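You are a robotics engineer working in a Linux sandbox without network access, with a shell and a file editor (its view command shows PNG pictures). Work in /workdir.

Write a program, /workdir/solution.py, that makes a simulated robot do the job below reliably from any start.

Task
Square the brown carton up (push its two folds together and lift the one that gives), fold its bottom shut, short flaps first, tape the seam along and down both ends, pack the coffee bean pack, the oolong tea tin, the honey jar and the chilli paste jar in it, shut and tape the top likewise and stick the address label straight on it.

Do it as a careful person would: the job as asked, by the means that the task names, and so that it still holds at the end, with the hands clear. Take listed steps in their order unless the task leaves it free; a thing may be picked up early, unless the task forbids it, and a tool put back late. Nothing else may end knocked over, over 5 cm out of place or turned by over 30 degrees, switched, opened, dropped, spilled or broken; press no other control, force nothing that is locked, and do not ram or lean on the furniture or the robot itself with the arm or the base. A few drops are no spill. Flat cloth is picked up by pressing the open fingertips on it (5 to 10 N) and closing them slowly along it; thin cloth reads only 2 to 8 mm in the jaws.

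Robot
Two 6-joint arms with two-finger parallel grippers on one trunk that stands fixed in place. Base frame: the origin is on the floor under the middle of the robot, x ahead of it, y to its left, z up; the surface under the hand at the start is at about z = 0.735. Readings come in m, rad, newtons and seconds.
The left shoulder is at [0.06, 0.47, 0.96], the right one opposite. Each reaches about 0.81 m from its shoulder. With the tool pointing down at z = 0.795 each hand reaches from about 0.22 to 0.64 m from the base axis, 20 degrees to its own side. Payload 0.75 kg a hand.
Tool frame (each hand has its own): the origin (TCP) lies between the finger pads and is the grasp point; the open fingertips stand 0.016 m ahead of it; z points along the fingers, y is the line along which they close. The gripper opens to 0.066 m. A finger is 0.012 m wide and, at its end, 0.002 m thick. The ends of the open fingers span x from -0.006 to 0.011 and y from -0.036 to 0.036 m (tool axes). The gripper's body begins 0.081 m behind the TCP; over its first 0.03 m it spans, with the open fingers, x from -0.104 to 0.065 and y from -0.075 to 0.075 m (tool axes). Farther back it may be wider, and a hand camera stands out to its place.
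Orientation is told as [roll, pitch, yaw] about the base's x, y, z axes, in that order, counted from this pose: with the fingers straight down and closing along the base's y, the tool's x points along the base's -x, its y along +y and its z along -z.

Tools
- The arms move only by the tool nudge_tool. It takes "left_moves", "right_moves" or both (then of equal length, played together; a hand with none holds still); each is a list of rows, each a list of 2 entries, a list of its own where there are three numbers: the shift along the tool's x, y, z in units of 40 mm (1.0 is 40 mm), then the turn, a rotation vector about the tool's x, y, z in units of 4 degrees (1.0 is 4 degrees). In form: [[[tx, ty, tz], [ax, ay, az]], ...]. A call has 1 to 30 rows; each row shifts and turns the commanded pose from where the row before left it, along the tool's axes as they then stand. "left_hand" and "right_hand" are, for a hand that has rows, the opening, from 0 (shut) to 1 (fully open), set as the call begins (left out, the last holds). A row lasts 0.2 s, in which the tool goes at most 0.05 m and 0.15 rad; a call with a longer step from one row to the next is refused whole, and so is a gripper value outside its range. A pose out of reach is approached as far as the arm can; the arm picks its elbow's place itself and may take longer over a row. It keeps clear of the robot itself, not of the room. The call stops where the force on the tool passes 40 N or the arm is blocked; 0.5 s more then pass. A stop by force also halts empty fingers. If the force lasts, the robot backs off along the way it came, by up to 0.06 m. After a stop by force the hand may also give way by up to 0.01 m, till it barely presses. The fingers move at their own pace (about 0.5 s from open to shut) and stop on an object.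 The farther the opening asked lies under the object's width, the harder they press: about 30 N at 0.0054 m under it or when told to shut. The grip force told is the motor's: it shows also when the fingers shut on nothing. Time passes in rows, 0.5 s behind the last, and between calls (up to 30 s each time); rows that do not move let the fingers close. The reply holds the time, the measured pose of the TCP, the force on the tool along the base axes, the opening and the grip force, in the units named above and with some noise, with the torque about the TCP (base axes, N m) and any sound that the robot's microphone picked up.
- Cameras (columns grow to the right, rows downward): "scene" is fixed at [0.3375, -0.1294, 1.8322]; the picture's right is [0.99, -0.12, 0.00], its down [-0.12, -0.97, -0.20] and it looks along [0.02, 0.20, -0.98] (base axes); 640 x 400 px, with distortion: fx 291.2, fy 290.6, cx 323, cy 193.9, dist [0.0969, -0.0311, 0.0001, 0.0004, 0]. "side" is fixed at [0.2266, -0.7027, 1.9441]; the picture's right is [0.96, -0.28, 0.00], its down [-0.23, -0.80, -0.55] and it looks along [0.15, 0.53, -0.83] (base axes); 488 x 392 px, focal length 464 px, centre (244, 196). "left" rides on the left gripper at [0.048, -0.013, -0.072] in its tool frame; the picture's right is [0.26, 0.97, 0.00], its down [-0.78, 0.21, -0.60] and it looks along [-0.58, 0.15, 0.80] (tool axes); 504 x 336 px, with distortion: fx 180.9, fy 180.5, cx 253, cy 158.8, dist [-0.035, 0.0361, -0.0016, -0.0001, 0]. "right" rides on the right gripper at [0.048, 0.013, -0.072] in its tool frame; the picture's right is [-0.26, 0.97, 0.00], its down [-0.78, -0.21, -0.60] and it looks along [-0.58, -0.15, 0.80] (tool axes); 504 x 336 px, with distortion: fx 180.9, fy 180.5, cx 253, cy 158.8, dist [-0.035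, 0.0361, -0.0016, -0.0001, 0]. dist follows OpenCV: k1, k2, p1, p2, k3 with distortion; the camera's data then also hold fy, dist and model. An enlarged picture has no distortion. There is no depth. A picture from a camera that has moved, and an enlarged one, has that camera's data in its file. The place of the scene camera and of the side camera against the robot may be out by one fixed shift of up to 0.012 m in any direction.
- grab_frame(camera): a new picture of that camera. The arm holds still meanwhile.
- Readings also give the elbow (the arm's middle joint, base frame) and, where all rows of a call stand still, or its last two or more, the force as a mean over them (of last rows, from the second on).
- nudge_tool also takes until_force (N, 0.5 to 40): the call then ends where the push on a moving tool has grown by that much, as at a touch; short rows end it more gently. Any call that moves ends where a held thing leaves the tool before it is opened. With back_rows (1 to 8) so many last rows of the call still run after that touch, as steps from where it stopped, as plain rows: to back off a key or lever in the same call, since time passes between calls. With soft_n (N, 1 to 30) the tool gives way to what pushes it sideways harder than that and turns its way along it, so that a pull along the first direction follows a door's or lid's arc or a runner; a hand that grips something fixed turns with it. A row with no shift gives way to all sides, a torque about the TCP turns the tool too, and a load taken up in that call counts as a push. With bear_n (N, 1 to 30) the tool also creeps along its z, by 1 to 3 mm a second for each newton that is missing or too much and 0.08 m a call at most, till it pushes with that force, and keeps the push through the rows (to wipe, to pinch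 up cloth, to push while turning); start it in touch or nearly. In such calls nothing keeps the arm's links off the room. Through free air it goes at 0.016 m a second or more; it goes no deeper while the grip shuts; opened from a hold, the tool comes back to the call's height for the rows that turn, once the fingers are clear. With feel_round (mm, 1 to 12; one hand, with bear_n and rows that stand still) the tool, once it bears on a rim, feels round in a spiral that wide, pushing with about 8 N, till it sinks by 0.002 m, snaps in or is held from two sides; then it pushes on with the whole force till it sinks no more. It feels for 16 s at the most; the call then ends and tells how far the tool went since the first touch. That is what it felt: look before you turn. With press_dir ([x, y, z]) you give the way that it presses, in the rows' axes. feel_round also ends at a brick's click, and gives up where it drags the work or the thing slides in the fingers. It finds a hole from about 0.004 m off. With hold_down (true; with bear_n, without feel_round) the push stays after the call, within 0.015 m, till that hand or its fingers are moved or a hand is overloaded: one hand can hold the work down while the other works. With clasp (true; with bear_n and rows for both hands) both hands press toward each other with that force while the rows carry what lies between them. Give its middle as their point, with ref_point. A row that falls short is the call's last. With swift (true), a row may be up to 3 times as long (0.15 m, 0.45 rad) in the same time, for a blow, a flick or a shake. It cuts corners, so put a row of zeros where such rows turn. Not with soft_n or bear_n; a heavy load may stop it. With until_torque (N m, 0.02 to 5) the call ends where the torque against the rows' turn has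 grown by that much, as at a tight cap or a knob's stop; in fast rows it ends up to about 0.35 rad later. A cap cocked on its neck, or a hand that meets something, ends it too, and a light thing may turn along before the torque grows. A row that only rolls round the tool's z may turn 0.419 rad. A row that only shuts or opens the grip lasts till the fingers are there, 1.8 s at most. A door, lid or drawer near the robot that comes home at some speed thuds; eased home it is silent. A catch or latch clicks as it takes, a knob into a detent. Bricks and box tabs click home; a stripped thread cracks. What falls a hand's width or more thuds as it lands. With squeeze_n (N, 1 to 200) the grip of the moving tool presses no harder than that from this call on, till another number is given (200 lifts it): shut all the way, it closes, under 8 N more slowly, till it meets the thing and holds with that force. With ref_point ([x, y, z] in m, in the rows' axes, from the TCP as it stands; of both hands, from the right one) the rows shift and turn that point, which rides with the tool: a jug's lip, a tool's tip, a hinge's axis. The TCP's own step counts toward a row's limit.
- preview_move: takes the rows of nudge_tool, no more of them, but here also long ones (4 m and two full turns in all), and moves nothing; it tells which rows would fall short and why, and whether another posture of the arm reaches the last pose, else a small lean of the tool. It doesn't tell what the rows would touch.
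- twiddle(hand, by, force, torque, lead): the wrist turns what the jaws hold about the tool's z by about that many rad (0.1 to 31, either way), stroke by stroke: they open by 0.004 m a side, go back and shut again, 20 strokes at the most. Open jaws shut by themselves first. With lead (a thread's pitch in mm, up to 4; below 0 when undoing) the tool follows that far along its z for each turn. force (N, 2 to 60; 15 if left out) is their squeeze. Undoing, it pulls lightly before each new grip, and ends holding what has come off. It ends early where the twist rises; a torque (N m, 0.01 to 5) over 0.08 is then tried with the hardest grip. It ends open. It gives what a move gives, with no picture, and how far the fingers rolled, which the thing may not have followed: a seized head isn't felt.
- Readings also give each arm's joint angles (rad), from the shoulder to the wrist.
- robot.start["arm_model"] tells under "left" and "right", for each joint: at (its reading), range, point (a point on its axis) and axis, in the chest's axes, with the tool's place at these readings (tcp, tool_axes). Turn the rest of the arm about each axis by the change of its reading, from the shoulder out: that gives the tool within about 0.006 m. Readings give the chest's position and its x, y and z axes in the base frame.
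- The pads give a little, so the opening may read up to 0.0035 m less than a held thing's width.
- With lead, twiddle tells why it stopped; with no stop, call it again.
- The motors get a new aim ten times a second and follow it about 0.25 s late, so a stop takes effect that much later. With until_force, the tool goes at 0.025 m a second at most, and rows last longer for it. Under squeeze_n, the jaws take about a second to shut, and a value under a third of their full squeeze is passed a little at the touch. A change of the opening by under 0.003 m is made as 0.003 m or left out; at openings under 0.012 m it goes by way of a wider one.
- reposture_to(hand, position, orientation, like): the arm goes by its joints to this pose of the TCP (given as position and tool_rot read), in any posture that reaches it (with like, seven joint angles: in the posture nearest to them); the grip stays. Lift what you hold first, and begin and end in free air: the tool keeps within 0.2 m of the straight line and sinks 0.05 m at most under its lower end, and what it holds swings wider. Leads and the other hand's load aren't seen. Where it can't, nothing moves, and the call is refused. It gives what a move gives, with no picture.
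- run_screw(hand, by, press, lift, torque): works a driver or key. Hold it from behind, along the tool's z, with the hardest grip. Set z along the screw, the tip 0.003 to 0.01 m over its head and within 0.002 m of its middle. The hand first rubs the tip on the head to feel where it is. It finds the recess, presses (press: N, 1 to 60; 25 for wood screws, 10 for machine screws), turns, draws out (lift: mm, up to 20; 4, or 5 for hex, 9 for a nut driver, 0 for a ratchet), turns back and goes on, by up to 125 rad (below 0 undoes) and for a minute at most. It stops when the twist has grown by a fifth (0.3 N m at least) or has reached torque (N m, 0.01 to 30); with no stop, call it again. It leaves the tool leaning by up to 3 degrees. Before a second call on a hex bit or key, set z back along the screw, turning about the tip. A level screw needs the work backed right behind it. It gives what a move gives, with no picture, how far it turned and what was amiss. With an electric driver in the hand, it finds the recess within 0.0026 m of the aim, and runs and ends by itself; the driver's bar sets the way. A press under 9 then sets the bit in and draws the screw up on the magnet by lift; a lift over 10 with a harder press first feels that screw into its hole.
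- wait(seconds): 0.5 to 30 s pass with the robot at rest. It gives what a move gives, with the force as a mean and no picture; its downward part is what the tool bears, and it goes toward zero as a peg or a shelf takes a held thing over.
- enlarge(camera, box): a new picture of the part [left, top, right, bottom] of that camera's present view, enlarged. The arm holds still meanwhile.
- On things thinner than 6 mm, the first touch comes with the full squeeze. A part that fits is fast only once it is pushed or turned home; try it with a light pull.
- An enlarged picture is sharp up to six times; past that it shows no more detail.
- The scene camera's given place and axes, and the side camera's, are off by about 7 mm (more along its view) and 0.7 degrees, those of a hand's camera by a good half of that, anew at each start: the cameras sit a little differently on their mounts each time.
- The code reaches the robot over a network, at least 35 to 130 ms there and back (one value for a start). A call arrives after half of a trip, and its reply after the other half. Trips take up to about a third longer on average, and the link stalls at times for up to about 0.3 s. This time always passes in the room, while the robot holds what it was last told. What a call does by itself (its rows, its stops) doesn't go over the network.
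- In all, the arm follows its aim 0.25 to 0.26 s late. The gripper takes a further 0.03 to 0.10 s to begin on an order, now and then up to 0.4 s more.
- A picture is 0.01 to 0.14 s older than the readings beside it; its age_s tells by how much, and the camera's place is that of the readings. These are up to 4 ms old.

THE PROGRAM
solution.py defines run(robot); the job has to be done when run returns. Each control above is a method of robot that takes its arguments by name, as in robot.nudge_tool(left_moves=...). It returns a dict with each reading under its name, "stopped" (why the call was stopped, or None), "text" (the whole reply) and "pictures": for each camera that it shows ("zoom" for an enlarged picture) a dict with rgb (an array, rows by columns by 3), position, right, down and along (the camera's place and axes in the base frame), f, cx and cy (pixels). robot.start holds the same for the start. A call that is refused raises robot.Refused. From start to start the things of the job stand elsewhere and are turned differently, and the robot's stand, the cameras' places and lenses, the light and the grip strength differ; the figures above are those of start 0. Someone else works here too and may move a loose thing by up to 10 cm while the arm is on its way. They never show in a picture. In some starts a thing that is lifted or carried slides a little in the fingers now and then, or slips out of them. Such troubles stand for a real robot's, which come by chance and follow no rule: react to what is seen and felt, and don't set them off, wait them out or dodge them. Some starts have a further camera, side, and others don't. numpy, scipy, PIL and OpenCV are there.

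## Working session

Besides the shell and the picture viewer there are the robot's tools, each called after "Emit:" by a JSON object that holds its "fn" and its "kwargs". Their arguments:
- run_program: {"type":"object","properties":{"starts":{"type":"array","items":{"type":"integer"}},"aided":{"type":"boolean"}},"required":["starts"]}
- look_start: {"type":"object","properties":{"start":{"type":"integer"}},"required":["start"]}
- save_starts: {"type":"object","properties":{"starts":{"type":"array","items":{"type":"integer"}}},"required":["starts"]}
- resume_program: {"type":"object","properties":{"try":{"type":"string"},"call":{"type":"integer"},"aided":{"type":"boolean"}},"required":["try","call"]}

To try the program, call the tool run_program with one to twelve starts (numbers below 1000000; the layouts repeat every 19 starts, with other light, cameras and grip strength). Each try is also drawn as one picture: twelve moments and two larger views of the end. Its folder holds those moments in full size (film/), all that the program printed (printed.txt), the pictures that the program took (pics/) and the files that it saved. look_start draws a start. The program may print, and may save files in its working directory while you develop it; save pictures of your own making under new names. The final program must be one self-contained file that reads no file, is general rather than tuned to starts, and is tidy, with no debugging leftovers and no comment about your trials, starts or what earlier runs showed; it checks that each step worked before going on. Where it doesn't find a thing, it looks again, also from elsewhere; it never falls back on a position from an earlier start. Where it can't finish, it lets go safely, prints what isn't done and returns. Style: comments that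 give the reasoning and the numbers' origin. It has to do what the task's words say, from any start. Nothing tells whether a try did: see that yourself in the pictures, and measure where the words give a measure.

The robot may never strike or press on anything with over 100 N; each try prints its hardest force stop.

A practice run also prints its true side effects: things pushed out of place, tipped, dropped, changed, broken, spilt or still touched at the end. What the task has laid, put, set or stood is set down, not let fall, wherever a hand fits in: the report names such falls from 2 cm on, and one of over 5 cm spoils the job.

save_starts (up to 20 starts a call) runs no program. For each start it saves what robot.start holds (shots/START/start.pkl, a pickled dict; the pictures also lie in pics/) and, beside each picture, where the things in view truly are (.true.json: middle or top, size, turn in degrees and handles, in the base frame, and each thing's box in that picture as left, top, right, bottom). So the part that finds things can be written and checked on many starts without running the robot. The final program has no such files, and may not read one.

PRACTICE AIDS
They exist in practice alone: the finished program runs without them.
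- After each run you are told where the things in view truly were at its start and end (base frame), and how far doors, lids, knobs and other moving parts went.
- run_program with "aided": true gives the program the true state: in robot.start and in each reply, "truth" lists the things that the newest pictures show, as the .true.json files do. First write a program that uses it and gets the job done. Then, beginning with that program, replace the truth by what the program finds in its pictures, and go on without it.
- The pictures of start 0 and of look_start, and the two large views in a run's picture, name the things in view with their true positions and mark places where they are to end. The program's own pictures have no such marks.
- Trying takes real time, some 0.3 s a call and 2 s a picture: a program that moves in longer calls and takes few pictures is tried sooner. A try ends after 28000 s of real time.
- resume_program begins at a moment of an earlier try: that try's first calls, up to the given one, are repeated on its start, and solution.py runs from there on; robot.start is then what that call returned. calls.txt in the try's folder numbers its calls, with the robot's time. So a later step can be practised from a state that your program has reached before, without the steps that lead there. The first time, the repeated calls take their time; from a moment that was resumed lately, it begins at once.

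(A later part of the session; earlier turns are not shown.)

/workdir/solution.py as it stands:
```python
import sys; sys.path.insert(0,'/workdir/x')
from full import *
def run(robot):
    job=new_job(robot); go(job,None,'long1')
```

```bash
cd /workdir && cat src/a_math.py src/b_rig.py
```

```text
from functools import partial
from itertools import product
from typing import NamedTuple

import cv2
import numpy as np
from scipy.optimize import least_squares
from scipy.spatial.transform import Rotation

# ------------------------------------------------------------------ geometry
# A pose is a pair (position, rotation matrix); the matrix's columns are the frame's axes in the base frame.

X, Y, Z = np.eye(3)
DEG = np.pi / 180
TABLE = 0.735                       # height of the table top, as the task gives it
DOWN = np.diag([-1.0, 1.0, -1.0])   # the tool's axes at roll = pitch = yaw = 0
BASE = np.zeros(3), np.eye(3)


class Trouble(Exception):
    """A step cannot go on; the text says why."""


def vec(*values):
    return np.array(values, float)


def norm(v):
    return float(np.linalg.norm(v))


def unit(v):
    return np.asarray(v, float) / norm(v)


def rot_x(a):
    c, s = np.cos(a), np.sin(a)
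    return np.array([[1, 0, 0], [0, c, -s], [0, s, c]])


def rot_y(a):
    c, s = np.cos(a), np.sin(a)
    return np.array([[c, 0, s], [0, 1, 0], [-s, 0, c]])


def rot_z(a):
    c, s = np.cos(a), np.sin(a)
    return np.array([[c, -s, 0], [s, c, 0], [0, 0, 1]])


def rot(v):
    """Rotation matrix of a rotation vector."""
    return cv2.Rodrigues(np.asarray(v, float))[0]


def rotvec(m):
    return Rotation.from_matrix(m).as_rotvec()


def wrap(a, period=2 * np.pi):
    return (a + period / 2) % period - period / 2


def heading(v):
    return float(np.arctan2(v[1], v[0]))


def axes_zy(z, y):
    """Tool axes with the fingers along z and closing as nearly along y as that allows."""
    z = unit(z)
    y = unit(y - z * (y @ z))
    return np.c_[np.cross(y, z), y, z]


def axes_zx(z, x):
    """Tool axes with the fingers along z and the camera's side as nearly toward x as that allows."""
    return axes_zy(z, np.cross(z, x))


def compose(a, b):
    return a[0] + a[1] @ b[0], a[1] @ b[1]


def place(pose, point):
    """Where a point that is given in a pose's frame lies."""
    return pose[0] + pose[1] @ point


def posed(axes, point, at):
    """The pose with these axes that has its own `point` at the place `at`."""
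    return at - axes @ point, axes


def invert(a):
    return -a[1].T @ a[0], a[1].T


def between(a, b, t):
    return a[0] + (b[0] - a[0]) * t, a[1] @ rot(rotvec(a[1].T @ b[1]) * t)


def shifted(pose, d):
    return pose[0] + d, pose[1]


def as_pose(six):
    return six[:3], rot(six[3:6])


def apart(a, b):
    """Distance and angle between two poses."""
    return norm(a[0] - b[0]), norm(rotvec(a[1].T @ b[1]))


def nudged(pose, change):
    """A pose that is shifted on the table by change[:2] and turned there by change[2]."""
    return pose[0] + vec(*change[:2], 0), rot_z(change[2]) @ pose[1]


def placed(pose, points):
    return pose[0] + points @ pose[1].T


def directions(vectors):
    return vectors / np.linalg.norm(vectors, axis=-1, keepdims=True)


def block(centre, half):
    """The corners of a box."""
    return centre + np.array(list(product((-1, 1), repeat=3))) * half


def circle(centre, radius, count=24):
    """Points on a level circle."""
    angles = np.arange(count) * 2 * np.pi / count
    return centre + radius * np.c_[np.cos(angles), np.sin(angles), 0 * angles]


# ---------------------------------------------------------------- kinematics
# Link lengths, shoulder places and joint ranges are those of robot.start["arm_model"]. Its third joint is fixed and
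# left out, and the left arm's yaw and roll joints count the other way round.

HANDS = ("left", "right")
SIGN = {"left": -1, "right": 1}
SHOULDER = {"left": vec(0.06, 0.47, 0.96), "right": vec(0.06, -0.47, 0.96)}
UPPER_ARM, UPPER_ARM_CRANK = np.hypot(0.3, 0.06), np.arctan2(0.06, 0.3)
FOREARM, WRIST_TO_TCP = 0.3, 0.2
JOINT_LOW = vec(-3.054, -1.815, 0.035, -3.054, -1.832, -3.054)
JOINT_HIGH = vec(3.054, 1.221, 3.106, 3.054, 2.199, 3.054)
FLANGE = np.array([[0, 0, 1.0], [0, 1, 0], [-1, 0, 0]])
TIP = 0.016                         # the fingertips stand this far ahead of the TCP


def other_hand(hand):
    return "right" if hand == "left" else "left"


def links(hand, q):
    """Elbow, wrist centre and tool pose at the joint angles q."""
    s = SIGN[hand]
    base = rot_z(s * q[0])
    elbow = SHOULDER[hand] + base @ vec(np.sin(q[1] + UPPER_ARM_CRANK), 0, np.cos(q[1] + UPPER_ARM_CRANK)) * UPPER_ARM
    fore = base @ rot_y(q[1] + q[2] - np.pi / 2)
    wrist = elbow + fore[:, 0] * FOREARM
    tool = fore @ rot_x(s * q[3]) @ rot_y(q[4]) @ rot_x(s * q[5]) @ FLANGE
    return elbow, wrist, (wrist + tool[:, 2] * WRIST_TO_TCP, tool)


def forward(hand, q):
    return links(hand, q)[2]


def postures(hand, pose):
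    """The two elbow-up sets of joint angles that give the pose (wrist bent either way); none if out of reach."""
    s = SIGN[hand]
    w = pose[0] - pose[1][:, 2] * WRIST_TO_TCP - SHOULDER[hand]
    d = norm(w)
    if not 0.05 < d < UPPER_ARM + FOREARM - 1e-4:
        return []
    yaw = heading(w)
    lift = np.arctan2(np.hypot(w[0], w[1]), w[2]) - np.arccos((UPPER_ARM**2 + d * d - FOREARM**2) / (2 * UPPER_ARM * d))
    bend = np.pi - np.arccos((UPPER_ARM**2 + FOREARM**2 - d * d) / (2 * UPPER_ARM * FOREARM))
    m = (rot_z(yaw) @ rot_y(lift + bend - np.pi / 2)).T @ pose[1] @ FLANGE.T
    return [vec(s * yaw, lift - UPPER_ARM_CRANK, bend + UPPER_ARM_CRANK, s * np.arctan2(k * m[1, 0], -k * m[2, 0]),
                k * np.arccos(np.clip(m[0, 0], -1, 1)), s * np.arctan2(k * m[0, 1], k * m[0, 2])) for k in (1, -1)]


def slack(q):
    """How far (rad) a posture is from the joints' ends, the stretched elbow and the straight (singular) wrist."""
    return float(min((q - JOINT_LOW).min(), (JOINT_HIGH - q).min(), q[2] - 0.36, abs(q[4]) - 0.1))


# -------------------------------------------------------------------- motion

# The soft joints come to rest short of their command: by their friction, against the way they last moved, and by
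# their sag. Both are added to the command beforehand. The figures are command minus reading in free moves; at the
# shoulder they grow with the lever (m) on which the arm's weight hangs.
FRICTION = vec(0.15, 0.5, 0.4, 0.1, 0.2, 0.1) * DEG
SAG = vec(0, 0, 0.2, 0, 0, 0) * DEG
FRICTION_PER_LEVER = vec(0, 1.4, 0, 0, 0, 0) * DEG
SAG_PER_LEVER = vec(0, 2.2, 0, 0, 0, 0) * DEG
MAX_OPENING = 0.066


# For planning, a hand is a set of balls [x, y, z, radius] in tool axes, after the task's figures and the hand cameras'
# pictures: one finger (counted from its pad), then the rail, the two camera housings, the motor and the wrist.
FINGER_BALLS = np.array([[0, 0.002, 0.012, 0.005], [0, 0.004, 0, 0.008], [0, 0.009, -0.02, 0.014],
                         [0, 0.014, -0.045, 0.02], [0, 0.016, -0.065, 0.022]])
HAND_BALLS = np.array([[0, y, -0.088, 0.026] for y in (-0.054, -0.018, 0.018, 0.054)] + [
    [0.05, 0, -0.08, 0.022], [-0.045, 0, -0.115, 0.025], [-0.082, 0, -0.125, 0.032],
    [0, 0, -0.125, 0.04], [0, 0, -0.165, 0.036], [0, 0, -0.2, 0.04]])
NO_BALLS = np.zeros((0, 4))


def hand_balls(opening):
    finger = FINGER_BALLS + vec(0, opening / 2, 0, 0)
    return np.r_[finger, finger * vec(1, -1, 1, 1), HAND_BALLS]


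def balls_at(pose, balls):
    return np.c_[pose[0] + balls[:, :3] @ pose[1].T, balls[:, 3]]


def ball_gap(a, b):
    return float((np.linalg.norm(a[:, None, :3] - b[None, :, :3], axis=2) - a[:, None, 3] - b[None, :, 3]).min())


class Room:
    """The things to keep clear of, by name. Each is a list of boxes: (pose, half sizes, radius of the upright edges)."""

    def __init__(self):
        self.things = {}
        self.put("table", BASE, (vec(0.6, 0, TABLE - 0.2), vec(0.8, 1.5, 0.2)))
        self.put("platform", BASE, (vec(-0.08, 0, 0.8), vec(0.25, 0.7, 0.08)))      # the plate that bears the arms
        self.put("mast", BASE, (vec(-0.2, 0, 1.2), vec(0.1, 0.2, 0.5)))

    def put(self, name, pose, *boxes):
        """Each box is (centre, half sizes) or (centre, half sizes, radius) in the frame of the pose."""
        self.things[name] = [((place(pose, centre), pose[1]), half, sum(radius)) for centre, half, *radius in boxes]

    def remove(self, *names):
        for name in names:
            self.things.pop(name, None)

    def gaps(self, balls, skip=()):
        """For balls of any array shape: the distance of each from the nearest thing."""
        out = np.inf
        for name, boxes in self.things.items():
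            for (centre, axes), half, radius in boxes if name not in skip else ():
                d = np.abs((balls[..., :3] - centre) @ axes) - half + vec(radius, radius, 0)
                beside = np.linalg.norm(np.maximum(d[..., :2], 0), axis=-1) + np.minimum(d[..., :2].max(-1), 0) - radius
                inside = np.minimum(np.maximum(beside, d[..., 2]), 0)
                out = np.minimum(out, np.hypot(np.maximum(beside, 0), np.maximum(d[..., 2], 0)) + inside)
        return out - balls[..., 3]

    def corners(self, *names):
        return [placed(pose, block(0, half)) for name in names for pose, half, _ in self.things.get(name, ())]


class Arm:
    """What is known of one arm. True joint angles are the readings plus `offset`."""

    def __init__(self, hand, reading):
        self.hand = hand
        self.offset = np.zeros(6)
        self.base = np.zeros(3)         # by how much the shoulder stands off its given place
        self.trim = np.zeros((6, 2))    # for each joint: the bias and the friction that it shows beyond the figures
        self.doubt = np.tile(np.diag([0.4 * DEG, 0.15 * DEG]) ** 2, (6, 1, 1))     # and their covariance
        self.load = NO_BALLS            # what the hand carries
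        self.restart(reading)

    def restart(self, reading):
        """At the start and after a stop the robot's commanded pose is the measured one."""
        self.goal = reading             # the joint readings that are aimed at
        self.command = forward(self.hand, reading)      # copy of the robot's commanded pose, from which its rows count
        self.way = np.zeros(6)          # -1..1 for each joint: the side of its friction that it leans on
        self.doubt[:, 0, 0] += (0.3 * DEG) ** 2

    def aim(self, q):
        """Makes q the goal and returns the pose to command for it."""
        self.way = np.clip(self.way + np.clip((q - self.goal) / (0.06 * DEG), -1, 1), -1, 1)
        self.doubt[:, 0, 0] += (0.07 * DEG) ** 2 * np.abs(q - self.goal).max() / DEG / 3
        self.goal = q
        elbow, wrist, (tcp, _) = links(self.hand, q)
        lever = (0.5 * elbow + 0.5 * wrist + 0.25 * tcp - 1.25 * SHOULDER[self.hand]) @ rot_z(SIGN[self.hand] * q[0])[:, 0]
        friction = FRICTION + FRICTION_PER_LEVER * lever + self.trim[:, 1]
        return forward(self.hand, q + friction * self.way - SAG - SAG_PER_LEVER * lever + self.trim[:, 0])

    def learn(self, reading, before):
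        """A Kalman step on the trim, from the joints that were sliding in a free move or fell short of their goal."""
        for j, miss in enumerate(np.clip(self.goal - reading, -1.5 * DEG, 1.5 * DEG)):
            way = self.way[j]
            if abs(way) == 1 and (miss * way > 0 or (reading[j] - before[j]) * way > 0.2 * DEG):
                seen = self.doubt[j] @ vec(1, way)
                gain = seen / (seen @ vec(1, way) + (0.12 * DEG) ** 2)
                self.trim[j] += gain * miss
                self.doubt[j] += np.diag([(0.08 * DEG) ** 2, 0]) - np.outer(gain, seen)

    def tool(self, q):
        """The true pose of the tool at the joint readings q."""
        return shifted(forward(self.hand, q + self.offset), self.base)

    def postures(self, pose):
        return [q - self.offset for q in postures(self.hand, shifted(pose, -self.base))]

    def solve(self, pose, near):
        """Joint readings for a true pose, in the posture nearest to `near`; None if there is none."""
        return min(self.postures(pose), key=lambda q: np.abs(q - near).sum(), default=None)

    def track(self, poses, start):
        """Joint readings along closely spaced poses; None where the arm cannot follow them without a jump."""
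        out = []
        for pose in poses:
            q = self.solve(pose, start)
            if q is None or slack(q) < 0.04 or np.abs(q - start).max() > 0.7:
                return None
            out.append(q)
            start = q
        return out

    @staticmethod
    def sweep(start, end):
        """Closely spaced joint readings from start to end, each joint turning its own way.

        Rows tell only the tool's pose, which does not fix the forearm's roll while the wrist is straight. So that roll
        waits there, the hand's roll standing in for it, and the straight wrist itself is stepped over in one row."""
        track = np.linspace(start, end, 400)
        share = np.cumsum(np.clip(np.abs(track[:, 4]) - 0.1, 0.001, 0.4))
        late = start[3] + (end[3] - start[3]) * (share - share[0]) / (share[-1] - share[0]) - track[:, 3]
        track += np.outer(late, vec(0, 0, 0, 1, 0, -1))
        kept = [start]
        for q in track[np.abs(track[:, 4]) > 0.045]:
            if np.abs(q - kept[-1]).max() > 0.085 or abs(q[4]) < 0.05 < abs(kept[-1][4]) or q[4] * kept[-1][4] < 0:
                kept.append(q)
        return np.array(kept[1:] + [end])

    def balls(self, q, opening):
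        """Hand, load and forearm at the joint readings q."""
        elbow, wrist, tool = links(self.hand, q + self.offset)
        forearm = [[*(wrist + (elbow - wrist) * t), 0.04] for t in (0.2, 0.4, 0.6, 0.8, 1.0)]
        return np.r_[balls_at(tool, np.r_[hand_balls(opening), self.load]), forearm] + [*self.base, 0]


class Rig:
    """Moves both arms in true coordinates and keeps the newest readings."""

    def __init__(self, robot):
        self.robot = robot
        self.room = Room()
        self.reading = robot.start
        self.arms = {hand: Arm(hand, self.joints(hand)) for hand in HANDS}
        self.before = {hand: self.joints(hand) for hand in HANDS}      # the joints before the last call

    def joints(self, hand):
        """The joint readings, made to agree with the TCP's position, which is read five times as finely."""
        q = np.delete(vec(*self.reading[hand + "_joint angles"]), 2)
        near = [p for p in postures(hand, (vec(*self.reading[hand + "_position"]), forward(hand, q)[1]))
                if np.abs(p - q).max() < 2 * DEG]
        return near[0] if near else q

    def pose(self, hand):
        """Where the tool truly is."""
        return self.arms[hand].tool(self.joints(hand))

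    def goal(self, hand):
        """Where the tool was last sent."""
        return self.arms[hand].tool(self.arms[hand].goal)

    def width(self, hand):
        return self.reading[hand + "_width"]

    def force(self, hand):
        return vec(*self.reading[hand + "_ft_force"])

    def send(self, commands, opening=None, **options):
        """Plays commanded poses as rows, 30 to a call. Returns False if the robot stopped or fell short."""
        commands = self.sample(commands, 0.048, 0.145, {hand: self.arms[hand].command for hand in commands})
        count = len(next(iter(commands.values())))
        for first in range(0, count, 30):
            call = dict(options)
            for hand, poses in commands.items():
                arm, rows = self.arms[hand], []
                for pose in poses[first:first + 30]:
                    shift, turn = compose(invert(arm.command), pose)
                    rows.append([(shift / 0.04).tolist(), (rotvec(turn) / (4 * DEG)).tolist()])
                    arm.command = pose
                call[hand + "_moves"] = rows
                if opening and hand in opening:
                    call[hand + "_hand"] = float(np.clip(opening[hand] / MAX_OPENING, 0, 1))
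            self.before.update({hand: self.joints(hand) for hand in commands})
            self.reading = self.robot.nudge_tool(**call)
            log_move(self, commands)  # DEV
            if self.reading["stopped"] or "out of reach" in self.reading["text"]:
                for hand in commands:
                    self.arms[hand].restart(self.joints(hand))
                return False
        return True

    def follow(self, tracks, opening=None, **options):
        """Plays tracks of joint readings."""
        return self.send({hand: [self.arms[hand].aim(q) for q in track] for hand, track in tracks.items()},
                         opening, **options)

    def sample(self, routes, step, turn, starts=None):
        """Cuts routes (lists of poses, equally long for both hands) into steps that the hands take together."""
        out = {hand: [starts[hand] if starts else self.goal(hand)] for hand in routes}
        for i in range(len(next(iter(routes.values())))):
            legs = {hand: (out[hand][-1], route[i]) for hand, route in routes.items()}
            n = int(np.ceil(max(max(norm(b[0] - a[0]) / step, norm(rotvec(a[1].T @ b[1])) / turn, 0.5)
                                for a, b in legs.values())))
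            for hand, (a, b) in legs.items():
                out[hand] += [between(a, b, (k + 1) / n) for k in range(n)]
        return {hand: poses[1:] for hand, poses in out.items()}

    def plan(self, hand, route, step=0.03, turn=0.15):
        """The track of joint readings along a route, or None. Of two wrist postures with slack, the nearer is taken."""
        arm = self.arms[hand]
        poses = route[:1] + self.sample({hand: route[1:]}, step, turn, {hand: route[0]})[hand]
        tracks = [arm.track(poses, q) for q in arm.postures(route[0])]
        return max((t for t in tracks if t), default=None,
                   key=lambda t: min(0.3, *map(slack, t)) - 0.02 * np.abs(t[0] - arm.goal).sum())

    def move(self, routes, step=0.025, turn=0.11, opening=None, **options):
        """Takes one or both tools in straight lines through the given poses; step and turn are per 0.2 s row."""
        routes = {hand: route if isinstance(route, list) else [route] for hand, route in routes.items()}
        tracks = {}
        for hand, poses in self.sample(routes, step, turn).items():
            tracks[hand] = self.arms[hand].track(poses, self.arms[hand].goal)
            if tracks[hand] is None:
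                raise Trouble(f"the {hand} arm cannot reach along the way it needs")
        return self.follow(tracks, opening, **options)

    def swivel(self, shifts):
        """Makes small level shifts with the first joint alone: the tools slide sideways too, but keep their height."""
        tracks = {}
        for hand, shift in shifts.items():
            per_radian = SIGN[hand] * np.cross(Z, self.goal(hand)[0] - SHOULDER[hand]) @ unit(shift)
            tracks[hand] = [self.arms[hand].goal + np.eye(6)[0] * t * norm(shift) / per_radian for t in (0.25, 0.5, 0.75, 1)]
        return self.follow(tracks)

    def miss(self, hand, point=vec(0, 0, TIP)):
        """From where that point of the tool was sent to where it is."""
        return place(self.pose(hand), point) - place(self.goal(hand), point)

    def settle(self, *hands, point=vec(0, 0, TIP), within=0.0015, rounds=4):
        """In free air: learns from what is left between goal and reading, and works it off at that point of the tool.

        A hand that still misses by 4 mm leans on something. What it has learnt is then dropped, and False returned."""
        trims = {hand: self.arms[hand].trim.copy() for hand in hands}
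        for left in range(rounds, -1, -1):
            tracks = {}
            for hand in hands:
                arm, q = self.arms[hand], self.joints(hand)
                arm.learn(q, self.before[hand])
                self.before[hand] = q
                if left and (np.abs(self.miss(hand, point)) > within).any():
                    miss = arm.goal - q
                    arm.way = np.where(np.abs(miss) > 0.07 * DEG, np.sign(miss), 0.5 * arm.way)
                    tracks[hand] = [arm.goal] * 2
            if not tracks or not self.follow(tracks):
                break
            hands = tuple(tracks)
        held = [hand for hand in trims if norm(self.miss(hand, point)) > 0.004]
        for hand in held:
            self.arms[hand].trim = trims[hand]
        return not held

    def grip(self, opening, rows=3, **options):
        """Sets the openings (m) while the arms stand still."""
        return self.send({hand: [self.arms[hand].command] * rows for hand in opening}, opening, **options)

    def swing(self, hand, q, point=None):
        """Goes evenly by the joints to the joint readings q: unlike a straight move, this can pass the straight wrist.

        With a `point` of the tool, the first three joints bend the way so that this point goes straight."""
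        arm = self.arms[hand]
        for _ in range(3):
            track = arm.sweep(arm.goal, q)
            if point is not None:
                line = np.linspace(place(arm.tool(arm.goal), point), place(arm.tool(q), point), len(track) + 1)
                for p, target in zip(track, line[1:]):
                    p[:3] = least_squares(lambda x: place(arm.tool(np.r_[x, p[3:]]), point) - target, p[:3]).x
            if self.follow({hand: track}) and np.abs(self.joints(hand) - q).max() < 0.3:
                return
            # Rows tell only the tool's pose: the robot has stalled at the straight wrist, or has bent it the other way.
            pose = arm.aim(q)
            try:
                self.reading = self.robot.reposture_to(
                    hand=hand, position=pose[0].tolist(), like=np.insert(q, 2, 0.0).tolist(),
                    orientation=Rotation.from_matrix(pose[1] @ DOWN).as_euler("xyz").tolist())
                log_move(self, [hand], 'reposture')  # DEV
                if not self.reading["stopped"] and np.abs(self.joints(hand) - q).max() < 0.3:
                    arm.command = pose
                    return
                arm.restart(self.joints(hand))
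            except self.robot.Refused as e:
                P("   REFUSED reposture", hand, q, self.joints(hand), e)  # DEV
                arm.goal = self.joints(hand)
        raise Trouble(f"the {hand} arm does not get into the posture it needs")

    # ------------------------------------------------------------ planning

    def gaps(self, hand, track, skip=(), opening=None):
        """For each posture of a track: how far the arm is from the room's things and, unless skipped, the other arm."""
        opening = self.width(hand) if opening is None else opening
        balls = np.array([self.arms[hand].balls(q, opening) for q in track])
        gaps = self.room.gaps(balls, skip).min(axis=1)
        other = other_hand(hand)
        if other not in skip:
            there = self.arms[other].balls(self.arms[other].goal, self.width(other))
            gaps = np.minimum(gaps, [ball_gap(b, there) for b in balls])
        return gaps

    def merit(self, hand, route, skip=(), opening=None):
        """(merit, track) of a route. 1 is 0.22 rad of slack and 12 mm of room or more; under 0 it does not work."""
        track = self.plan(hand, route)
        if track is None:
            return -9.0, None
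        return min(min(map(slack, track)) / 0.22, self.gaps(hand, track, skip, opening).min() / 0.012, 1.0), track

    def choose(self, options, routes_of, what, skip=(), opening=None, least=-0.4):
        """The first option whose routes ({hand: poses}) have full merit, else the best; with its routes and tracks."""
        best = least, None
        for option in options:
            routes, tracks, worst = routes_of(option), {}, 1.0
            for hand, route in routes.items():
                if worst > best[0]:
                    merit, tracks[hand] = self.merit(hand, route, tuple(skip) + tuple(routes), opening)
                    worst = min(worst, merit)
            if worst > best[0]:
                best = worst, (option, routes, tracks)
            if worst == 1.0:
                break
        log_choice(what, best)  # DEV
        if best[1] is None:
            raise Trouble(f"there is no room or reach to {what}")
        return best[1]

    def travel(self, hand, q, skip=()):
        """Takes a hand through free air to the joint readings q: straight if it can, else by the joints and round."""
        arm = self.arms[hand]
        start, end = self.goal(hand), arm.tool(q)
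        ends = self.gaps(hand, [arm.goal, q], skip)

        def margin(track):
            # 30 mm of room are wanted, less near an end that has less itself.
            at = np.array([arm.tool(p)[0] for p in track])
            wanted = np.minimum(0.03, np.minimum(ends[0] + 0.3 * np.linalg.norm(at - start[0], axis=1),
                                                 ends[1] + 0.3 * np.linalg.norm(at - end[0], axis=1)))
            return (self.gaps(hand, track, skip) - wanted).min()

        line = arm.track(self.sample({hand: [end]}, 0.035, 0.12)[hand], arm.goal)
        if line and np.abs(line[-1] - q).max() < 0.01 and min(map(slack, line)) > min(0.2, slack(q), slack(arm.goal)) - 0.02 \
                and margin(line) > -0.004 and self.follow({hand: line}):
            return
        best = -0.02, None
        for stops in self.detours(hand, q):
            legs = zip([arm.goal] + stops, stops)
            value = margin([p for a, b in legs for p in arm.sweep(a, b)])
            if value > best[0]:
                best = value, stops
            if value > -0.004:
                break
        if best[1] is None:
            raise Trouble(f"the {hand} arm finds no free way")
        for stop in best[1]:
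            self.swing(hand, stop)

    def detours(self, hand, q):
        """Lists of stops that end at q, the short ones first: none, then over the start, over the end and over both."""
        arm = self.arms[hand]

        def over(p):
            pose = arm.tool(p)
            home = unit((SHOULDER[hand] - pose[0]) * vec(1, 1, 0))
            found = [arm.solve(shifted(pose, Z * up + home * back), p)
                     for up, back in ((0.08, 0), (0.08, 0.08), (0.16, 0.05), (0.16, 0.15), (0.25, 0.15), (0.04, 0.2))]
            return [f for f in found if f is not None and slack(f) > 0.04]

        first, last = over(arm.goal), over(q)
        ways = [[q]] + [[p, q] for p in first + last] + [[a, b, q] for a in first for b in last]
        return sorted(ways, key=lambda way: len(way) + np.abs(np.diff([arm.goal] + way, axis=0))[:, :3].sum())

    def enter(self, options, routes_of, what, skip=(), opening=None):
        """Chooses among routes and takes the hands to their first poses; returns the option and its routes."""
        option, routes, tracks = self.choose(options, routes_of, what, skip, opening)
        if opening is not None and any(abs(self.width(hand) - opening) > 0.004 for hand in routes):
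            self.grip({hand: opening for hand in routes}, rows=1)
        for hand, track in tracks.items():
            self.travel(hand, track[0])
        return option, routes
```

```bash
cd /workdir && sed -n 250,458p src/d_steps.py
```

```text
        def routes_of(_, option):
            shift, along, roll, tilt, pitch = option
            start = np.clip(87 - eyes.carton.skew, 10, 80)

            def hands(t, angle, gap, press, up=0.0):
                fold = shifted(between(eyes.carton.left_fold(), end_of(shift), t), Z * up)
                late = np.clip((angle - 60) / 60, 0, 1)
                return {"left": compose(fold, left_at_fold(along, angle, gap + 0.004 * np.sin(angle * DEG))),
                        "right": compose(fold, astride(along, angle, gap, press, roll, 22 + (tilt - 22) * late, pitch * t))}

            stops = [(0, start, 0.012, 0, 0.05), (0, start, 0.012, 0), (0, start, -0.005, -0.004)]
            stops += [(t ** 1.5, start + (86 - start) * t, 0.002 * t - 0.005, -0.006 * (1 - t)) for t in np.linspace(0.2, 1, 5)] + [(1, 90, -0.001, 0.005)]
            routes = by_hand([hands(*stop) for stop in stops])
            routes["left"] += [shifted(routes["left"][-1], away) for away in (Y * 0.015, vec(0, 0.02, 0.1))]
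            stops = [(a, 0, 0.005) for a in (100, 110, 120, 130, 138)] + [(a, 0, 0.002) for a in (125, 110, 100)] + [(90, 0.003, -0.003), (86, 0.008, -0.045)]
            routes["right"] += [hands(1, *stop)["right"] for stop in stops]
            return routes

        def is_free(shift):
            walls = [[x, y + np.cos(angle * DEG) * r, np.sin(angle * DEG) * r, 0.012] for y, angle in ((0, 43), (-0.22, 100))
                     for x in np.linspace(-0.13, 0.13, 10) for r in np.linspace(0.03, 0.155, 7)]
            return end_of(shift)[0][1] > 0.03 and rig.room.gaps(balls_at(end_of(shift), np.array(walls)), ("carton", "table")).min() > 0

        wanted = eyes.carton.left_fold()[0][1] - 0.11 - self.work_place(1)[0][1]
        shifts = sorted(filter(is_free, np.arange(0, 0.125, 0.015)), key=lambda s: abs(s - wanted)) or [0.06]
        options = [(shift, along, *right) for shift in shifts for along in ALONG for right in ((1, 18, 25), (1, 30, 25), (1, 22, 0), (-1, 22, 25))]
        _, option, routes = self.begin("carton", options, routes_of, "open the carton out", MAX_OPENING, ("table",))
        self.play(routes, 1, 2, step=0.012)
        rig.settle(*HANDS, rounds=2)
        self.play(routes, 2, 9, step=0.006)
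        self.eyes.note("90", 0)  # DEV
        rig.move({"left": routes["left"][9:]}, step=0.015)
        eyes.expect(**lying_at(end_of(option[0]), 0))
        self.park("left")
        self.eyes.note("alone")  # DEV
        rig.move({"right": routes["right"][9:14]}, step=0.006)
        self.eyes.note("137")  # DEV
        rig.move({"right": routes["right"][14:]}, step=0.007)
        eyes.expect(**lying_at(end_of(option[0]), 3))

    # --------------------------------------------------------------- flaps

    def fold_short(self, start=-25):
        def routes_of(top, rolls):
            return {hand: flap_push(top, Y * side, -90 * side, 0, roll, (start, 0, 30, 60, 90, 97, 70, 25), 45)
                    for (hand, side), roll in zip(SIDE.items(), rolls)}

        _, _, routes = self.begin("carton", ROLLS, routes_of, "fold the short flaps", 0)
        self.play(routes, 1, 6, step=0.01)
        self.play(routes, 6, step=0.015)
        self.eyes.expect(upper=(*self.eyes.carton.upper[:2], 46, 46))

    def fold_long(self):
        rig = self.rig

        def fork(angle, roll):
            return posed(aimed(-90, 45, roll), POINT, on_flap(Y, angle, 0.035, 0.006) + X * WIDE)

        def routes_of(top, rolls):
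            right = [tip_at(top, aimed(90, 45, rolls[1]), on_flap(-Y, a, 0.05, 0.006) - X * 0.03) for a in (-10, 36, 66, 93)]
            left = [shifted(fork(-10, rolls[0]), Y * 0.03)] + [fork(a, rolls[0]) for a in (30, 60, 87)]
            return {"left": [compose(top, p) for p in left + [with_flap(X, 40, left[-1])]], "right": right}

        top, rolls, routes = self.begin("carton", ROLLS, routes_of, "take the far flap", 0.025)
        rig.grip({"right": 0}, rows=1)
        self.play(routes, 1, 4, step=0.008)
        rig.settle(*HANDS, rounds=2)
        rig.grip({"left": 0})
        self.eyes.note("forked")  # DEV

        def turned(*angles):
            return [compose(top, with_flap(X, a, fork(87, rolls[0]))) for a in angles]

        rig.move({"left": turned(10, 20, 30, 41)}, step=0.005, turn=0.06)
        rig.move({"right": shifted(rig.goal("right"), top[1] @ vec(-0.01, -0.08, 0.05))}, step=0.015)
        self.eyes.expect(upper=(35, 0, 87, 50))
        self.eyes.note("right off")  # DEV

        def near(option):
            return {"right": flap_push(top, -X, option[0], Y * 0.055, option[1], (-25, 0, 25, 50, 70, 90))}

        _, routes = rig.enter([(head, roll) for head in (50, 60, 40, 70) for roll in (-1, 1)], near, "fold the near flap", ("carton", "left"), 0)
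        rig.settle("right", rounds=3)
        self.play(routes, 1, step=0.008)
        rig.move({"right": shifted(rig.goal("right"), -Z * 0.02)}, step=0.008)
        self.eyes.note("near shut")  # DEV
        rig.move({"left": turned(25, 10)}, step=0.008)
        rig.grip({"left": 0.022}, rows=2)
        rig.move({"left": drawn_back(rig.goal("left"), 0.09)}, step=0.012)
        self.eyes.expect(upper=(15, 90, 90, 90))

        def far(option):
            return {"left": flap_push(top, X, option[0], Y * 0.088, option[1], (-22, 0, 25, 50, 70, 90, 100))}

        _, pushed = rig.enter([(head, roll) for head in (-110, -100, -90, -80) for roll in (-1, 1)], far, "fold the far flap", ("carton", "right"), 0)
        rig.settle("left", rounds=3)
        self.play(pushed, 1, step=0.008)
        self.eyes.note("far shut")  # DEV
        rig.move({"right": routes["right"][:2:-1], "left": pushed["left"][5:2:-1]}, step=0.012)
        rig.move({hand: shifted(rig.goal(hand), Z * 0.05 + Y * side * 0.05) for hand, side in SIDE.items()})
        self.eyes.expect(upper=(48, 48, 60, 60))

    def bend_long(self, start, end, rest):
        """Two fingertips push the long flaps from the angle `start` to `end`; the pushes cancel, so the carton stays."""
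        sense = np.sign(start - end)

        def routes_of(top, option):
            dip, rolls = option
            arc = [(a, 0.06) for a in np.r_[start + 18 * sense, np.linspace(start, end, 5), np.linspace(end, start, 4)[1:3]]]
            return {hand: [shifted(tip_at(top, aimed(-90 * side, dip, roll), on_flap(X * side, a, r, -0.007 * sense) + Y * side * 0.004), Z * up)
                           for (a, r), up in zip([arc[0]] + arc + [arc[-1]], [0.045] + [0] * len(arc) + [0.06])]
                    for (hand, side), roll in zip(SIDE.items(), rolls)}

        _, _, routes = self.begin("carton", [(dip, rolls) for dip in (50, 42) for rolls in ROLLS], routes_of, "bend the long flaps", 0)
        self.play(routes, 1, 7, step=0.008)
        self.play(routes, 7, step=0.012)
        self.eyes.expect(upper=(rest, rest, *self.eyes.carton.upper[2:]))

    # -------------------------------------------------------------- taping

    def hold(self):
        def routes_of(top, option):
            on = tip_at(top, aimed(-90, *option), vec(0, 0.072, CARD))
            return {"left": [shifted(on, Z * 0.075), shifted(on, -Z * 0.018)]}

        _, _, routes = self.begin("carton", [(dip, roll) for dip in (55, 48) for roll in (1, -1)], routes_of, "hold the flaps", MAX_OPENING)
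        self.play(routes, 1, step=0.008)
        self.eyes.expect(upper=(90,) * 4)

    def take_gun(self):
        rig = self.rig

        def routes_of(gun, _):
            return {"right": [shifted(compose(gun, GUN_GRASP), Z * up) for up in (0.07, 0, 0.04, 0.16)]}

        self.gun_place, _, routes = self.begin("gun", [0], routes_of, "take the tape gun", 0.04)
        self.play(routes, 1, 2, step=0.012)
        rig.settle("right")
        rig.grip({"right": 0}, rows=5)
        self.play(routes, 2, step=0.015)
        rig.room.remove("gun")
        self.grasp = GUN_GRASP
        self.feel_gun()

    def feel_gun(self):
        self.grasp = self.eyes.gun_in_hand(self.grasp)
        self.rig.arms["right"].load = balls_at(invert(self.grasp), GUN_BALLS)

    def return_gun(self):
        rig = self.rig
        droop = np.arctan2(self.grasp[1][0, 2], -self.grasp[1][2, 2])
        nose = vec(ROLLER[0] + ROLLER_RADIUS, 0, -0.029)

        def down(angle):
            at = nose + rot_y(angle) @ (self.grasp[0] * vec(1, 1, 0) + Z * GUN_GRASP[0][2] - nose)
            return compose(self.gun_place, (at, GUN_GRASP[1]))

        rig.enter([0], lambda _: {"right": [shifted(down(droop), Z * 0.04)] * 2}, "put the tape gun back")
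        rig.settle("right", rounds=3)
        rig.move({"right": [down(droop * t) for t in (1, 0.75, 0.5, 0.25, 0.05)]}, step=0.01)
        rig.move({"right": shifted(down(0), -Z * 0.002)}, step=0.004)
        rig.grip({"right": 0.04})
        rig.arms["right"].load = NO_BALLS
        rig.move({"right": shifted(rig.goal("right"), Z * 0.1)})
        self.eyes.enter("gun", self.gun_place)

    def strip(self):
        rig, top = self.rig, self.eyes.look("carton")
        wall = -(LONG + CARD / 2 + ROLLER_RADIUS)

        def gun(s, z, lean):
            u = -Z * np.cos(lean * DEG) - Y * np.sin(lean * DEG)
            return compose(top, compose(posed(np.c_[u, np.cross(u, X), -X], ROLLER, vec(0, s, z + CARD)), self.grasp))

        def up_the_wall(lean):
            return {"right": [gun(wall - 0.025, -0.035, lean), gun(wall + 0.014, -0.035, lean), gun(wall, 0.03, lean)]}

        def along_the_top(lean):
            return {"right": [gun(-0.104, 0.03, lean), gun(-0.104, 0, lean), gun(0.025, 0, lean - 5)]}

        lean, _ = rig.enter((-56, -50, -62), up_the_wall, "tape the wall", ("carton", "table", "left"))
        rig.settle("right", rounds=3)
        self.feel_gun()
        rig.move({"right": gun(wall - 0.01, -0.035, lean)}, step=0.012)
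        rig.settle("right", rounds=2)
        rig.move({"right": gun(wall + 0.014, -0.035, lean)}, step=0.005)
        self.eyes.note("on wall")  # DEV
        rig.move({"right": gun(wall + 0.014, 0.003, lean)}, step=0.005)
        rig.move({"right": [gun(wall - 0.006, 0.0, lean), gun(wall - 0.004, 0.03, lean)]}, step=0.01)
        lean, _, tracks = rig.choose((-5, 5, -15), along_the_top, "tape the top", ("carton", "left"))
        rig.swing("right", tracks["right"][0], place(invert(self.grasp), ROLLER))
        self.feel_gun()
        rig.move({"right": gun(-0.104, 0.022, lean)})
        rig.settle("right", rounds=2)
        rig.move({"right": gun(-0.104, ROLLER_RADIUS - 0.018, lean)}, step=0.005)
        rig.move({"right": gun(0.025, ROLLER_RADIUS - 0.018, lean - 5)}, step=0.006)
        self.eyes.note("rolled")  # DEV
        rig.move({"right": [gun(0.01, 0.04, lean - 5), gun(-0.1, 0.1, lean - 5)]}, step=0.012)
        self.feel_gun()
        rig.move({"left": shifted(rig.goal("left"), Z * 0.09 + Y * 0.03)}, step=0.015)

    # ------------------------------------------------------ moving the carton

    def push(self, plan, opening=0):
        """Two fingertips on the walls slide and turn the carton. plan(top) gives the touches, each (wall's normal,
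        place along it), the angle and the shift."""
        def routes_of(top, option):
            dip, rolls = option
            touches, angle, shift = plan(top)
```

```bash
cd /workdir && cat src/c4_carton.py src/c5_eyes.py && cat devtools.py | head -330; ls; cat e1.py e2.py
```

```text
# -------------------------------------------------------------------- carton
# The carton's frame lies in the middle of the hinges of the long flaps that are worked on: z out of that end, y along
# the seam, to the left. A flap is named by the axis that points out of its wall; its angle (degrees) counts inward.

OUTS = (X, -X, Y, -Y)


def hinge(out):
    return out * vec(WIDE, LONG, 0) - Z * 0.005 * abs(out[1])      # the short flaps' hinges lie 5 mm lower


def on_flap(out, angle, r, off=0.005):
    """The point r from a flap's hinge and `off` out of its middle plane."""
    c, s = np.cos(angle * DEG), np.sin(angle * DEG)
    return hinge(out) + (Z * c - out * s) * r + (Z * s + out * c) * off


def with_flap(out, angle, pose):
    """A pose that has turned with a flap by the angle."""
    turn = rot(np.cross(out, Z) * angle * DEG)
    return hinge(out) + turn @ (pose[0] - hinge(out)), turn @ pose[1]


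class Carton(NamedTuple):
    top: tuple                  # the pose of its frame
    skew: float = 0             # by how many degrees the short walls lean, their +x ends to the right
    upper: tuple = (0,) * 4     # the flaps' angles at that end, in the order of OUTS
    lower: tuple = (0,) * 4     # and at the other end

    def panels(self):
        """The four walls, the upper flaps and the lower ones: (pose in the carton's frame, half sizes) of each."""
        walls, upper, lower = [], [], []
        lean, mirror = rot_z(-self.skew * DEG), np.diag([1, 1, -1])
        for out, up, low in zip(OUTS, self.upper, self.lower):
            foot, axes = (lean @ out * WIDE, np.eye(3)) if out[0] else (out * LONG, lean)
            half = np.abs(out) * CARD / 2 + (Y * LONG if out[0] else X * WIDE)
            high = HALF_HIGH + hinge(out)[2]
            walls.append(((foot - Z * HALF_HIGH, axes), half + Z * high))
            for flaps, angle, end in ((upper, up, np.eye(3)), (lower, low, mirror)):
                turned = end @ axes @ rot(np.cross(out, Z) * angle * DEG) @ end
                centre = foot - Z * HALF_HIGH + end @ Z * high + turned @ end @ Z * FLAP / 2
                flaps.append(((centre, turned), half - 0.002 * (half > CARD) + Z * FLAP / 2))
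        return walls + upper + lower

    def boxes(self):
        return [(compose(self.top, pose), half, 0) for pose, half in self.panels()]

    def left_fold(self):
        """Of a lying carton: the frame on the table in the middle of its lower left edge."""
        at = place(self.top, vec(0, 0.111 + 0.075 * np.sin(self.skew * DEG), -HALF_HIGH))
        return vec(*at[:2], TABLE), rot_z(heading(self.top[1][:, 1]) - np.pi / 2)


def lying_at(fold, skew):
    """The frame and skew of a carton that lies with its lower left edge there."""
    at = vec(-HALF_HIGH, -0.111 - 0.075 * np.sin(skew * DEG), CARD / 2 + WIDE * np.cos(skew * DEG))
    return {"top": compose(fold, (at, rot_y(-np.pi / 2))), "skew": skew}


class Eyes:
    """Finds the things, keeps their last poses and enters them into the room."""

    FINDERS = {"carton": find_flat, "gun": find_gun, "label": find_label,
               **{name: partial(find_good, name=name) for name in GOODS}}
    BOXES = {"carton": [(0 * Z, FLAT)],
             "gun": [(0 * Z, vec(0.054, 0.054, GUN_HALF), 0.054), (vec(-0.125, -0.026, 0), vec(0.065, 0.01, 0.02)),
                     (vec(0.085, -0.045, 0), vec(0.033, 0.028, GUN_HALF), 0.02), (vec(-0.05, -0.005, -0.026), vec(0.022, 0.027, 0.003))],
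             "label": [(vec(0.026, 0, -0.0375), vec(0.059, 0.06, 0.0375)), (0 * Z, LABEL)],
             **{name: [(Z * size[2] / 2, vec(*size[:3]) / 2, size[0] / 2 * (size[0] == size[1]))] for name, size in GOODS.items()}}

    def __init__(self, rig):
        self.rig, self.room, self.cameras = rig, rig.room, Cameras(rig)
        self.at, self.wood, self.corner, self.carton = {}, None, None, None

    def expect(self, **changes):
        """Notes what a step should have made of the carton."""
        self.carton = self.carton._replace(**changes)
        self.room.things["carton"] = self.carton.boxes()
        return self.carton.top

    def enter(self, name, pose):
        self.at[name] = pose
        self.room.put(name, pose, *self.BOXES[name])
        if name == "carton":
            self.carton = Carton(**lying_at(compose(pose, (Y * FLAT[1] - Z * FLAT[2], np.eye(3))), 88))
        return pose

    def take_stock(self):
        """Finds all things. Returns the plan of the table and, for its pixels, the heights of the level faces."""
        views = self.cameras.survey()
        table = Plan(views, vec(0.52, 0.12, TABLE), (0.36, 0.8))
        self.wood = wood_tints(Plan(views, vec(0.48, 0.1, TABLE), (0.17, 0.5)))
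        self.corner = find_corner(table, self.wood)
        # The end of a wooden wall abuts on the table's left side, from 0.29 m behind that corner.
        self.room.put("wall", (self.corner, np.eye(3)), (vec(0.48, 0.25, 0.5), vec(0.2, 0.255, 1)))
        for name, finder in self.FINDERS.items():
            # Gun and label are sought where the right hand reaches, the goods where the left does; all before the leaflet.
            y = {"carton": 0.1, "gun": -0.25, "label": -0.25}.get(name, 0.45)
            score, pose = finder(views, self.wood, vec(self.corner[0] + 0.18, y), (0.21, 0.45 if name == "carton" else 0.32))
            P('   STOCK', name, round(score, 2), pose[0], round(heading(pose[1][:, 0]) / DEG, 1))  # DEV
            if score < 0.35:
                raise Trouble(f"the {name} is not in sight")
            self.enter(name, pose)
        tray = find_tray(views, self.wood, np.mean([self.at[name][0] for name in GOODS], axis=0), self.room.corners(*GOODS))
        self.room.put("tray", tray, (0 * Z, TRAY, 0.015))
        foot = find_leaflet(table, self.wood)
        if foot:
            self.room.put("leaflet", (foot[0], foot[1] @ rot_y(27 * DEG)), (vec(0.02, 0, 0.15), vec(0.02, 0.22, 0.15)))

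        def hidden(*names):
            return grown(table.cover(self.room.corners(*names)), 4)

        seen, flat = Colours(table.rgb, self.wood), self.at["carton"]
        wood = grown(grown((np.abs(seen.yellow) < 0.15) & (np.abs(seen.warm) < 0.2) & (seen.light > -0.7) & table.shown, 10), -10)
        heights = np.where(wood & ~hidden("tray", "leaflet", *self.FINDERS) & (table.grid[..., 0] > self.corner[0] + 0.005), TABLE, np.nan)
        # The flat carton's upper side rises from 7 mm at its left fold to 12 mm over the 0.15 m of its narrow wall.
        rise = np.clip((FLAT[1] - (table.grid - flat[0]) @ flat[1][:, 1]) / 0.15, 0, 1)
        for face, covered, z in ((self.room.corners("carton"), hidden("gun", *GOODS), TABLE + 0.007 + 0.0052 * rise),
                                 ([placed(tray, block(0, vec(0.078, 0.078, 0)))], hidden(*GOODS), TRAY_FLOOR),
                                 ([placed(self.at["label"], block(0, LABEL))], hidden(), LABEL_HEIGHT)):
            heights = np.where(grown(table.cover(face), -3) & ~covered, z, heights)
        return table, heights

    def find(self, name):
        """Finds a thing anew, as far round its last place as someone may have moved it."""
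        near = self.at[name][0]
        reach = {"carton": 0.3, "gun": 0.24}.get(name, 0.17)
        score, pose = self.FINDERS[name]([self.cameras.zoom(near, reach)], self.wood, near, (reach, reach + 0.05))
        P('   LOOK', name, round(score, 2), pose[0], round(heading(pose[1][:, 0]) / DEG, 1), 'moved', np.round((pose[0] - near) * 1000))  # DEV
        return score, pose
L
S
build.py
dry
e1.py
e2.py
mont.py
pics
runs
shots
solution.py
src
start0
v
x
def run(robot):
    job=new_job(robot); go(job,None,os.environ.get('LAST'))
def run(robot):
    job=new_job(robot); go(job,None,'long1')cat: devtools.py: No such file or directory
```

```bash
cd /workdir && cat build.py; ls x | head -100; cat dry S
```

```text
#!/usr/bin/env python3
"""build.py            -> final solution.py (no DEV lines)
   build.py exp.py     -> x/full.py (sources+devtools) and solution.py = experiment importing it"""
import sys,glob,re
src=''.join(open(f).read() for f in sorted(glob.glob('/workdir/src/*.py')))
open('/workdir/x/full.py','w').write(src+'\n'+open('/workdir/x/devtools.py').read())
if len(sys.argv)>1:
    if sys.argv[1]!='-': open('/workdir/solution.py','w').write("import sys; sys.path.insert(0,'/workdir/x')\nfrom full import *\n"+open(sys.argv[1]).read())
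else:
    open('/workdir/solution.py','w').write(''.join(l for l in src.splitlines(True) if not l.rstrip().endswith('# DEV')))
__pycache__
cache
cal1.py
cal2.py
cal2r.py
cal2w.py
cal3.py
cal4.py
cal5.py
cal6.py
cal7.py
cal_0.pkl
cal_11.pkl
cal_12.pkl
cal_14.pkl
cal_17.pkl
cal_18.pkl
cal_2.pkl
cal_28.pkl
cal_4.pkl
cal_6.pkl
cal_8.pkl
cal_9.pkl
design.py
dev.py
devtools.py
e_clasp.py
e_gun.py
e_hold.py
e_long1.py
e_long2.py
e_long3.py
e_long4.py
e_long5.py
e_long6.py
e_long7.py
e_overbend.py
e_short.py
e_square.py
e_square2.py
e_stand.py
e_t1.py
e_tape1.py
e_tape2.py
e_tape3.py
e_tape4.py
fit16.pkl
fit7.pkl
fr.py
fr2.py
fr3.py
full.py
k1.py
k10.py
k11.py
k12.py
k13.py
k14.py
k15.py
k16.py
k17.py
k2.py
k3.py
k4.py
k5.py
k6.py
k7.py
k8.py
k9.py
lay
lays.py
lib0.py
loc0.pkl
loc16.pkl
loc7.pkl
locr7.pkl
locw16.pkl
locw7.pkl
maps.py
off0.pkl
off16.pkl
off7.pkl
plot.py
rect.py
sq1.py
sq2.py
sq3.py
src_090
src_092
src_094
t1.py
t2.py
#!/bin/bash
# dry START... : kinematic dry run of solution.py; logs in /tmp/dry/START/log.txt
one() { mkdir -p /tmp/dry/$1; cd /tmp/dry/$1; rm -f *; DRY=1 OMP_NUM_THREADS=1 python3 -c "
import runpy,sys,time; sys.path.insert(0,'/workdir/x'); import full
t=time.time(); f=full.Fake($1); runpy.run_path('/workdir/solution.py')['run'](f)
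low=[' '.join(l.split()[1:]) for l in open('log.txt') if 'CHOICE' in l and ' 1.0 ' not in l]
print('layout $1 sim %d s cpu %d s'%(f.rows*.2,time.time()-t),'; '.join(l.split(' (')[0] for l in low))" 2>&1 | tail -${T:-4} | cut -c1-${C:-400}; }
export -f one; printf '%s\n' "$@" | xargs -P2 -I{} bash -c 'one {}'
#!/bin/bash
# S RUN FROMSTEP N start... : condensed logs
r=$1; f=$2; n=$3; shift 3
for s in "$@"; do echo == $s; sed -n "/STEP $f/,\$p" runs/${r}_start$s/log.txt | grep -v "^CK\|CHOICE.* 1.0 \|LOOK${X:+\|$X}" | sed 's/up \[0 0 0 0\] low \[0 0 0 0\]//; s/low \[0 0 0 0\]//; s/array//g; s/  */ /g; s/\[ /[/g; s/(\[/[/g; s/\])/]/g' | cut -c1-${C:-160} | head -$n; done
```

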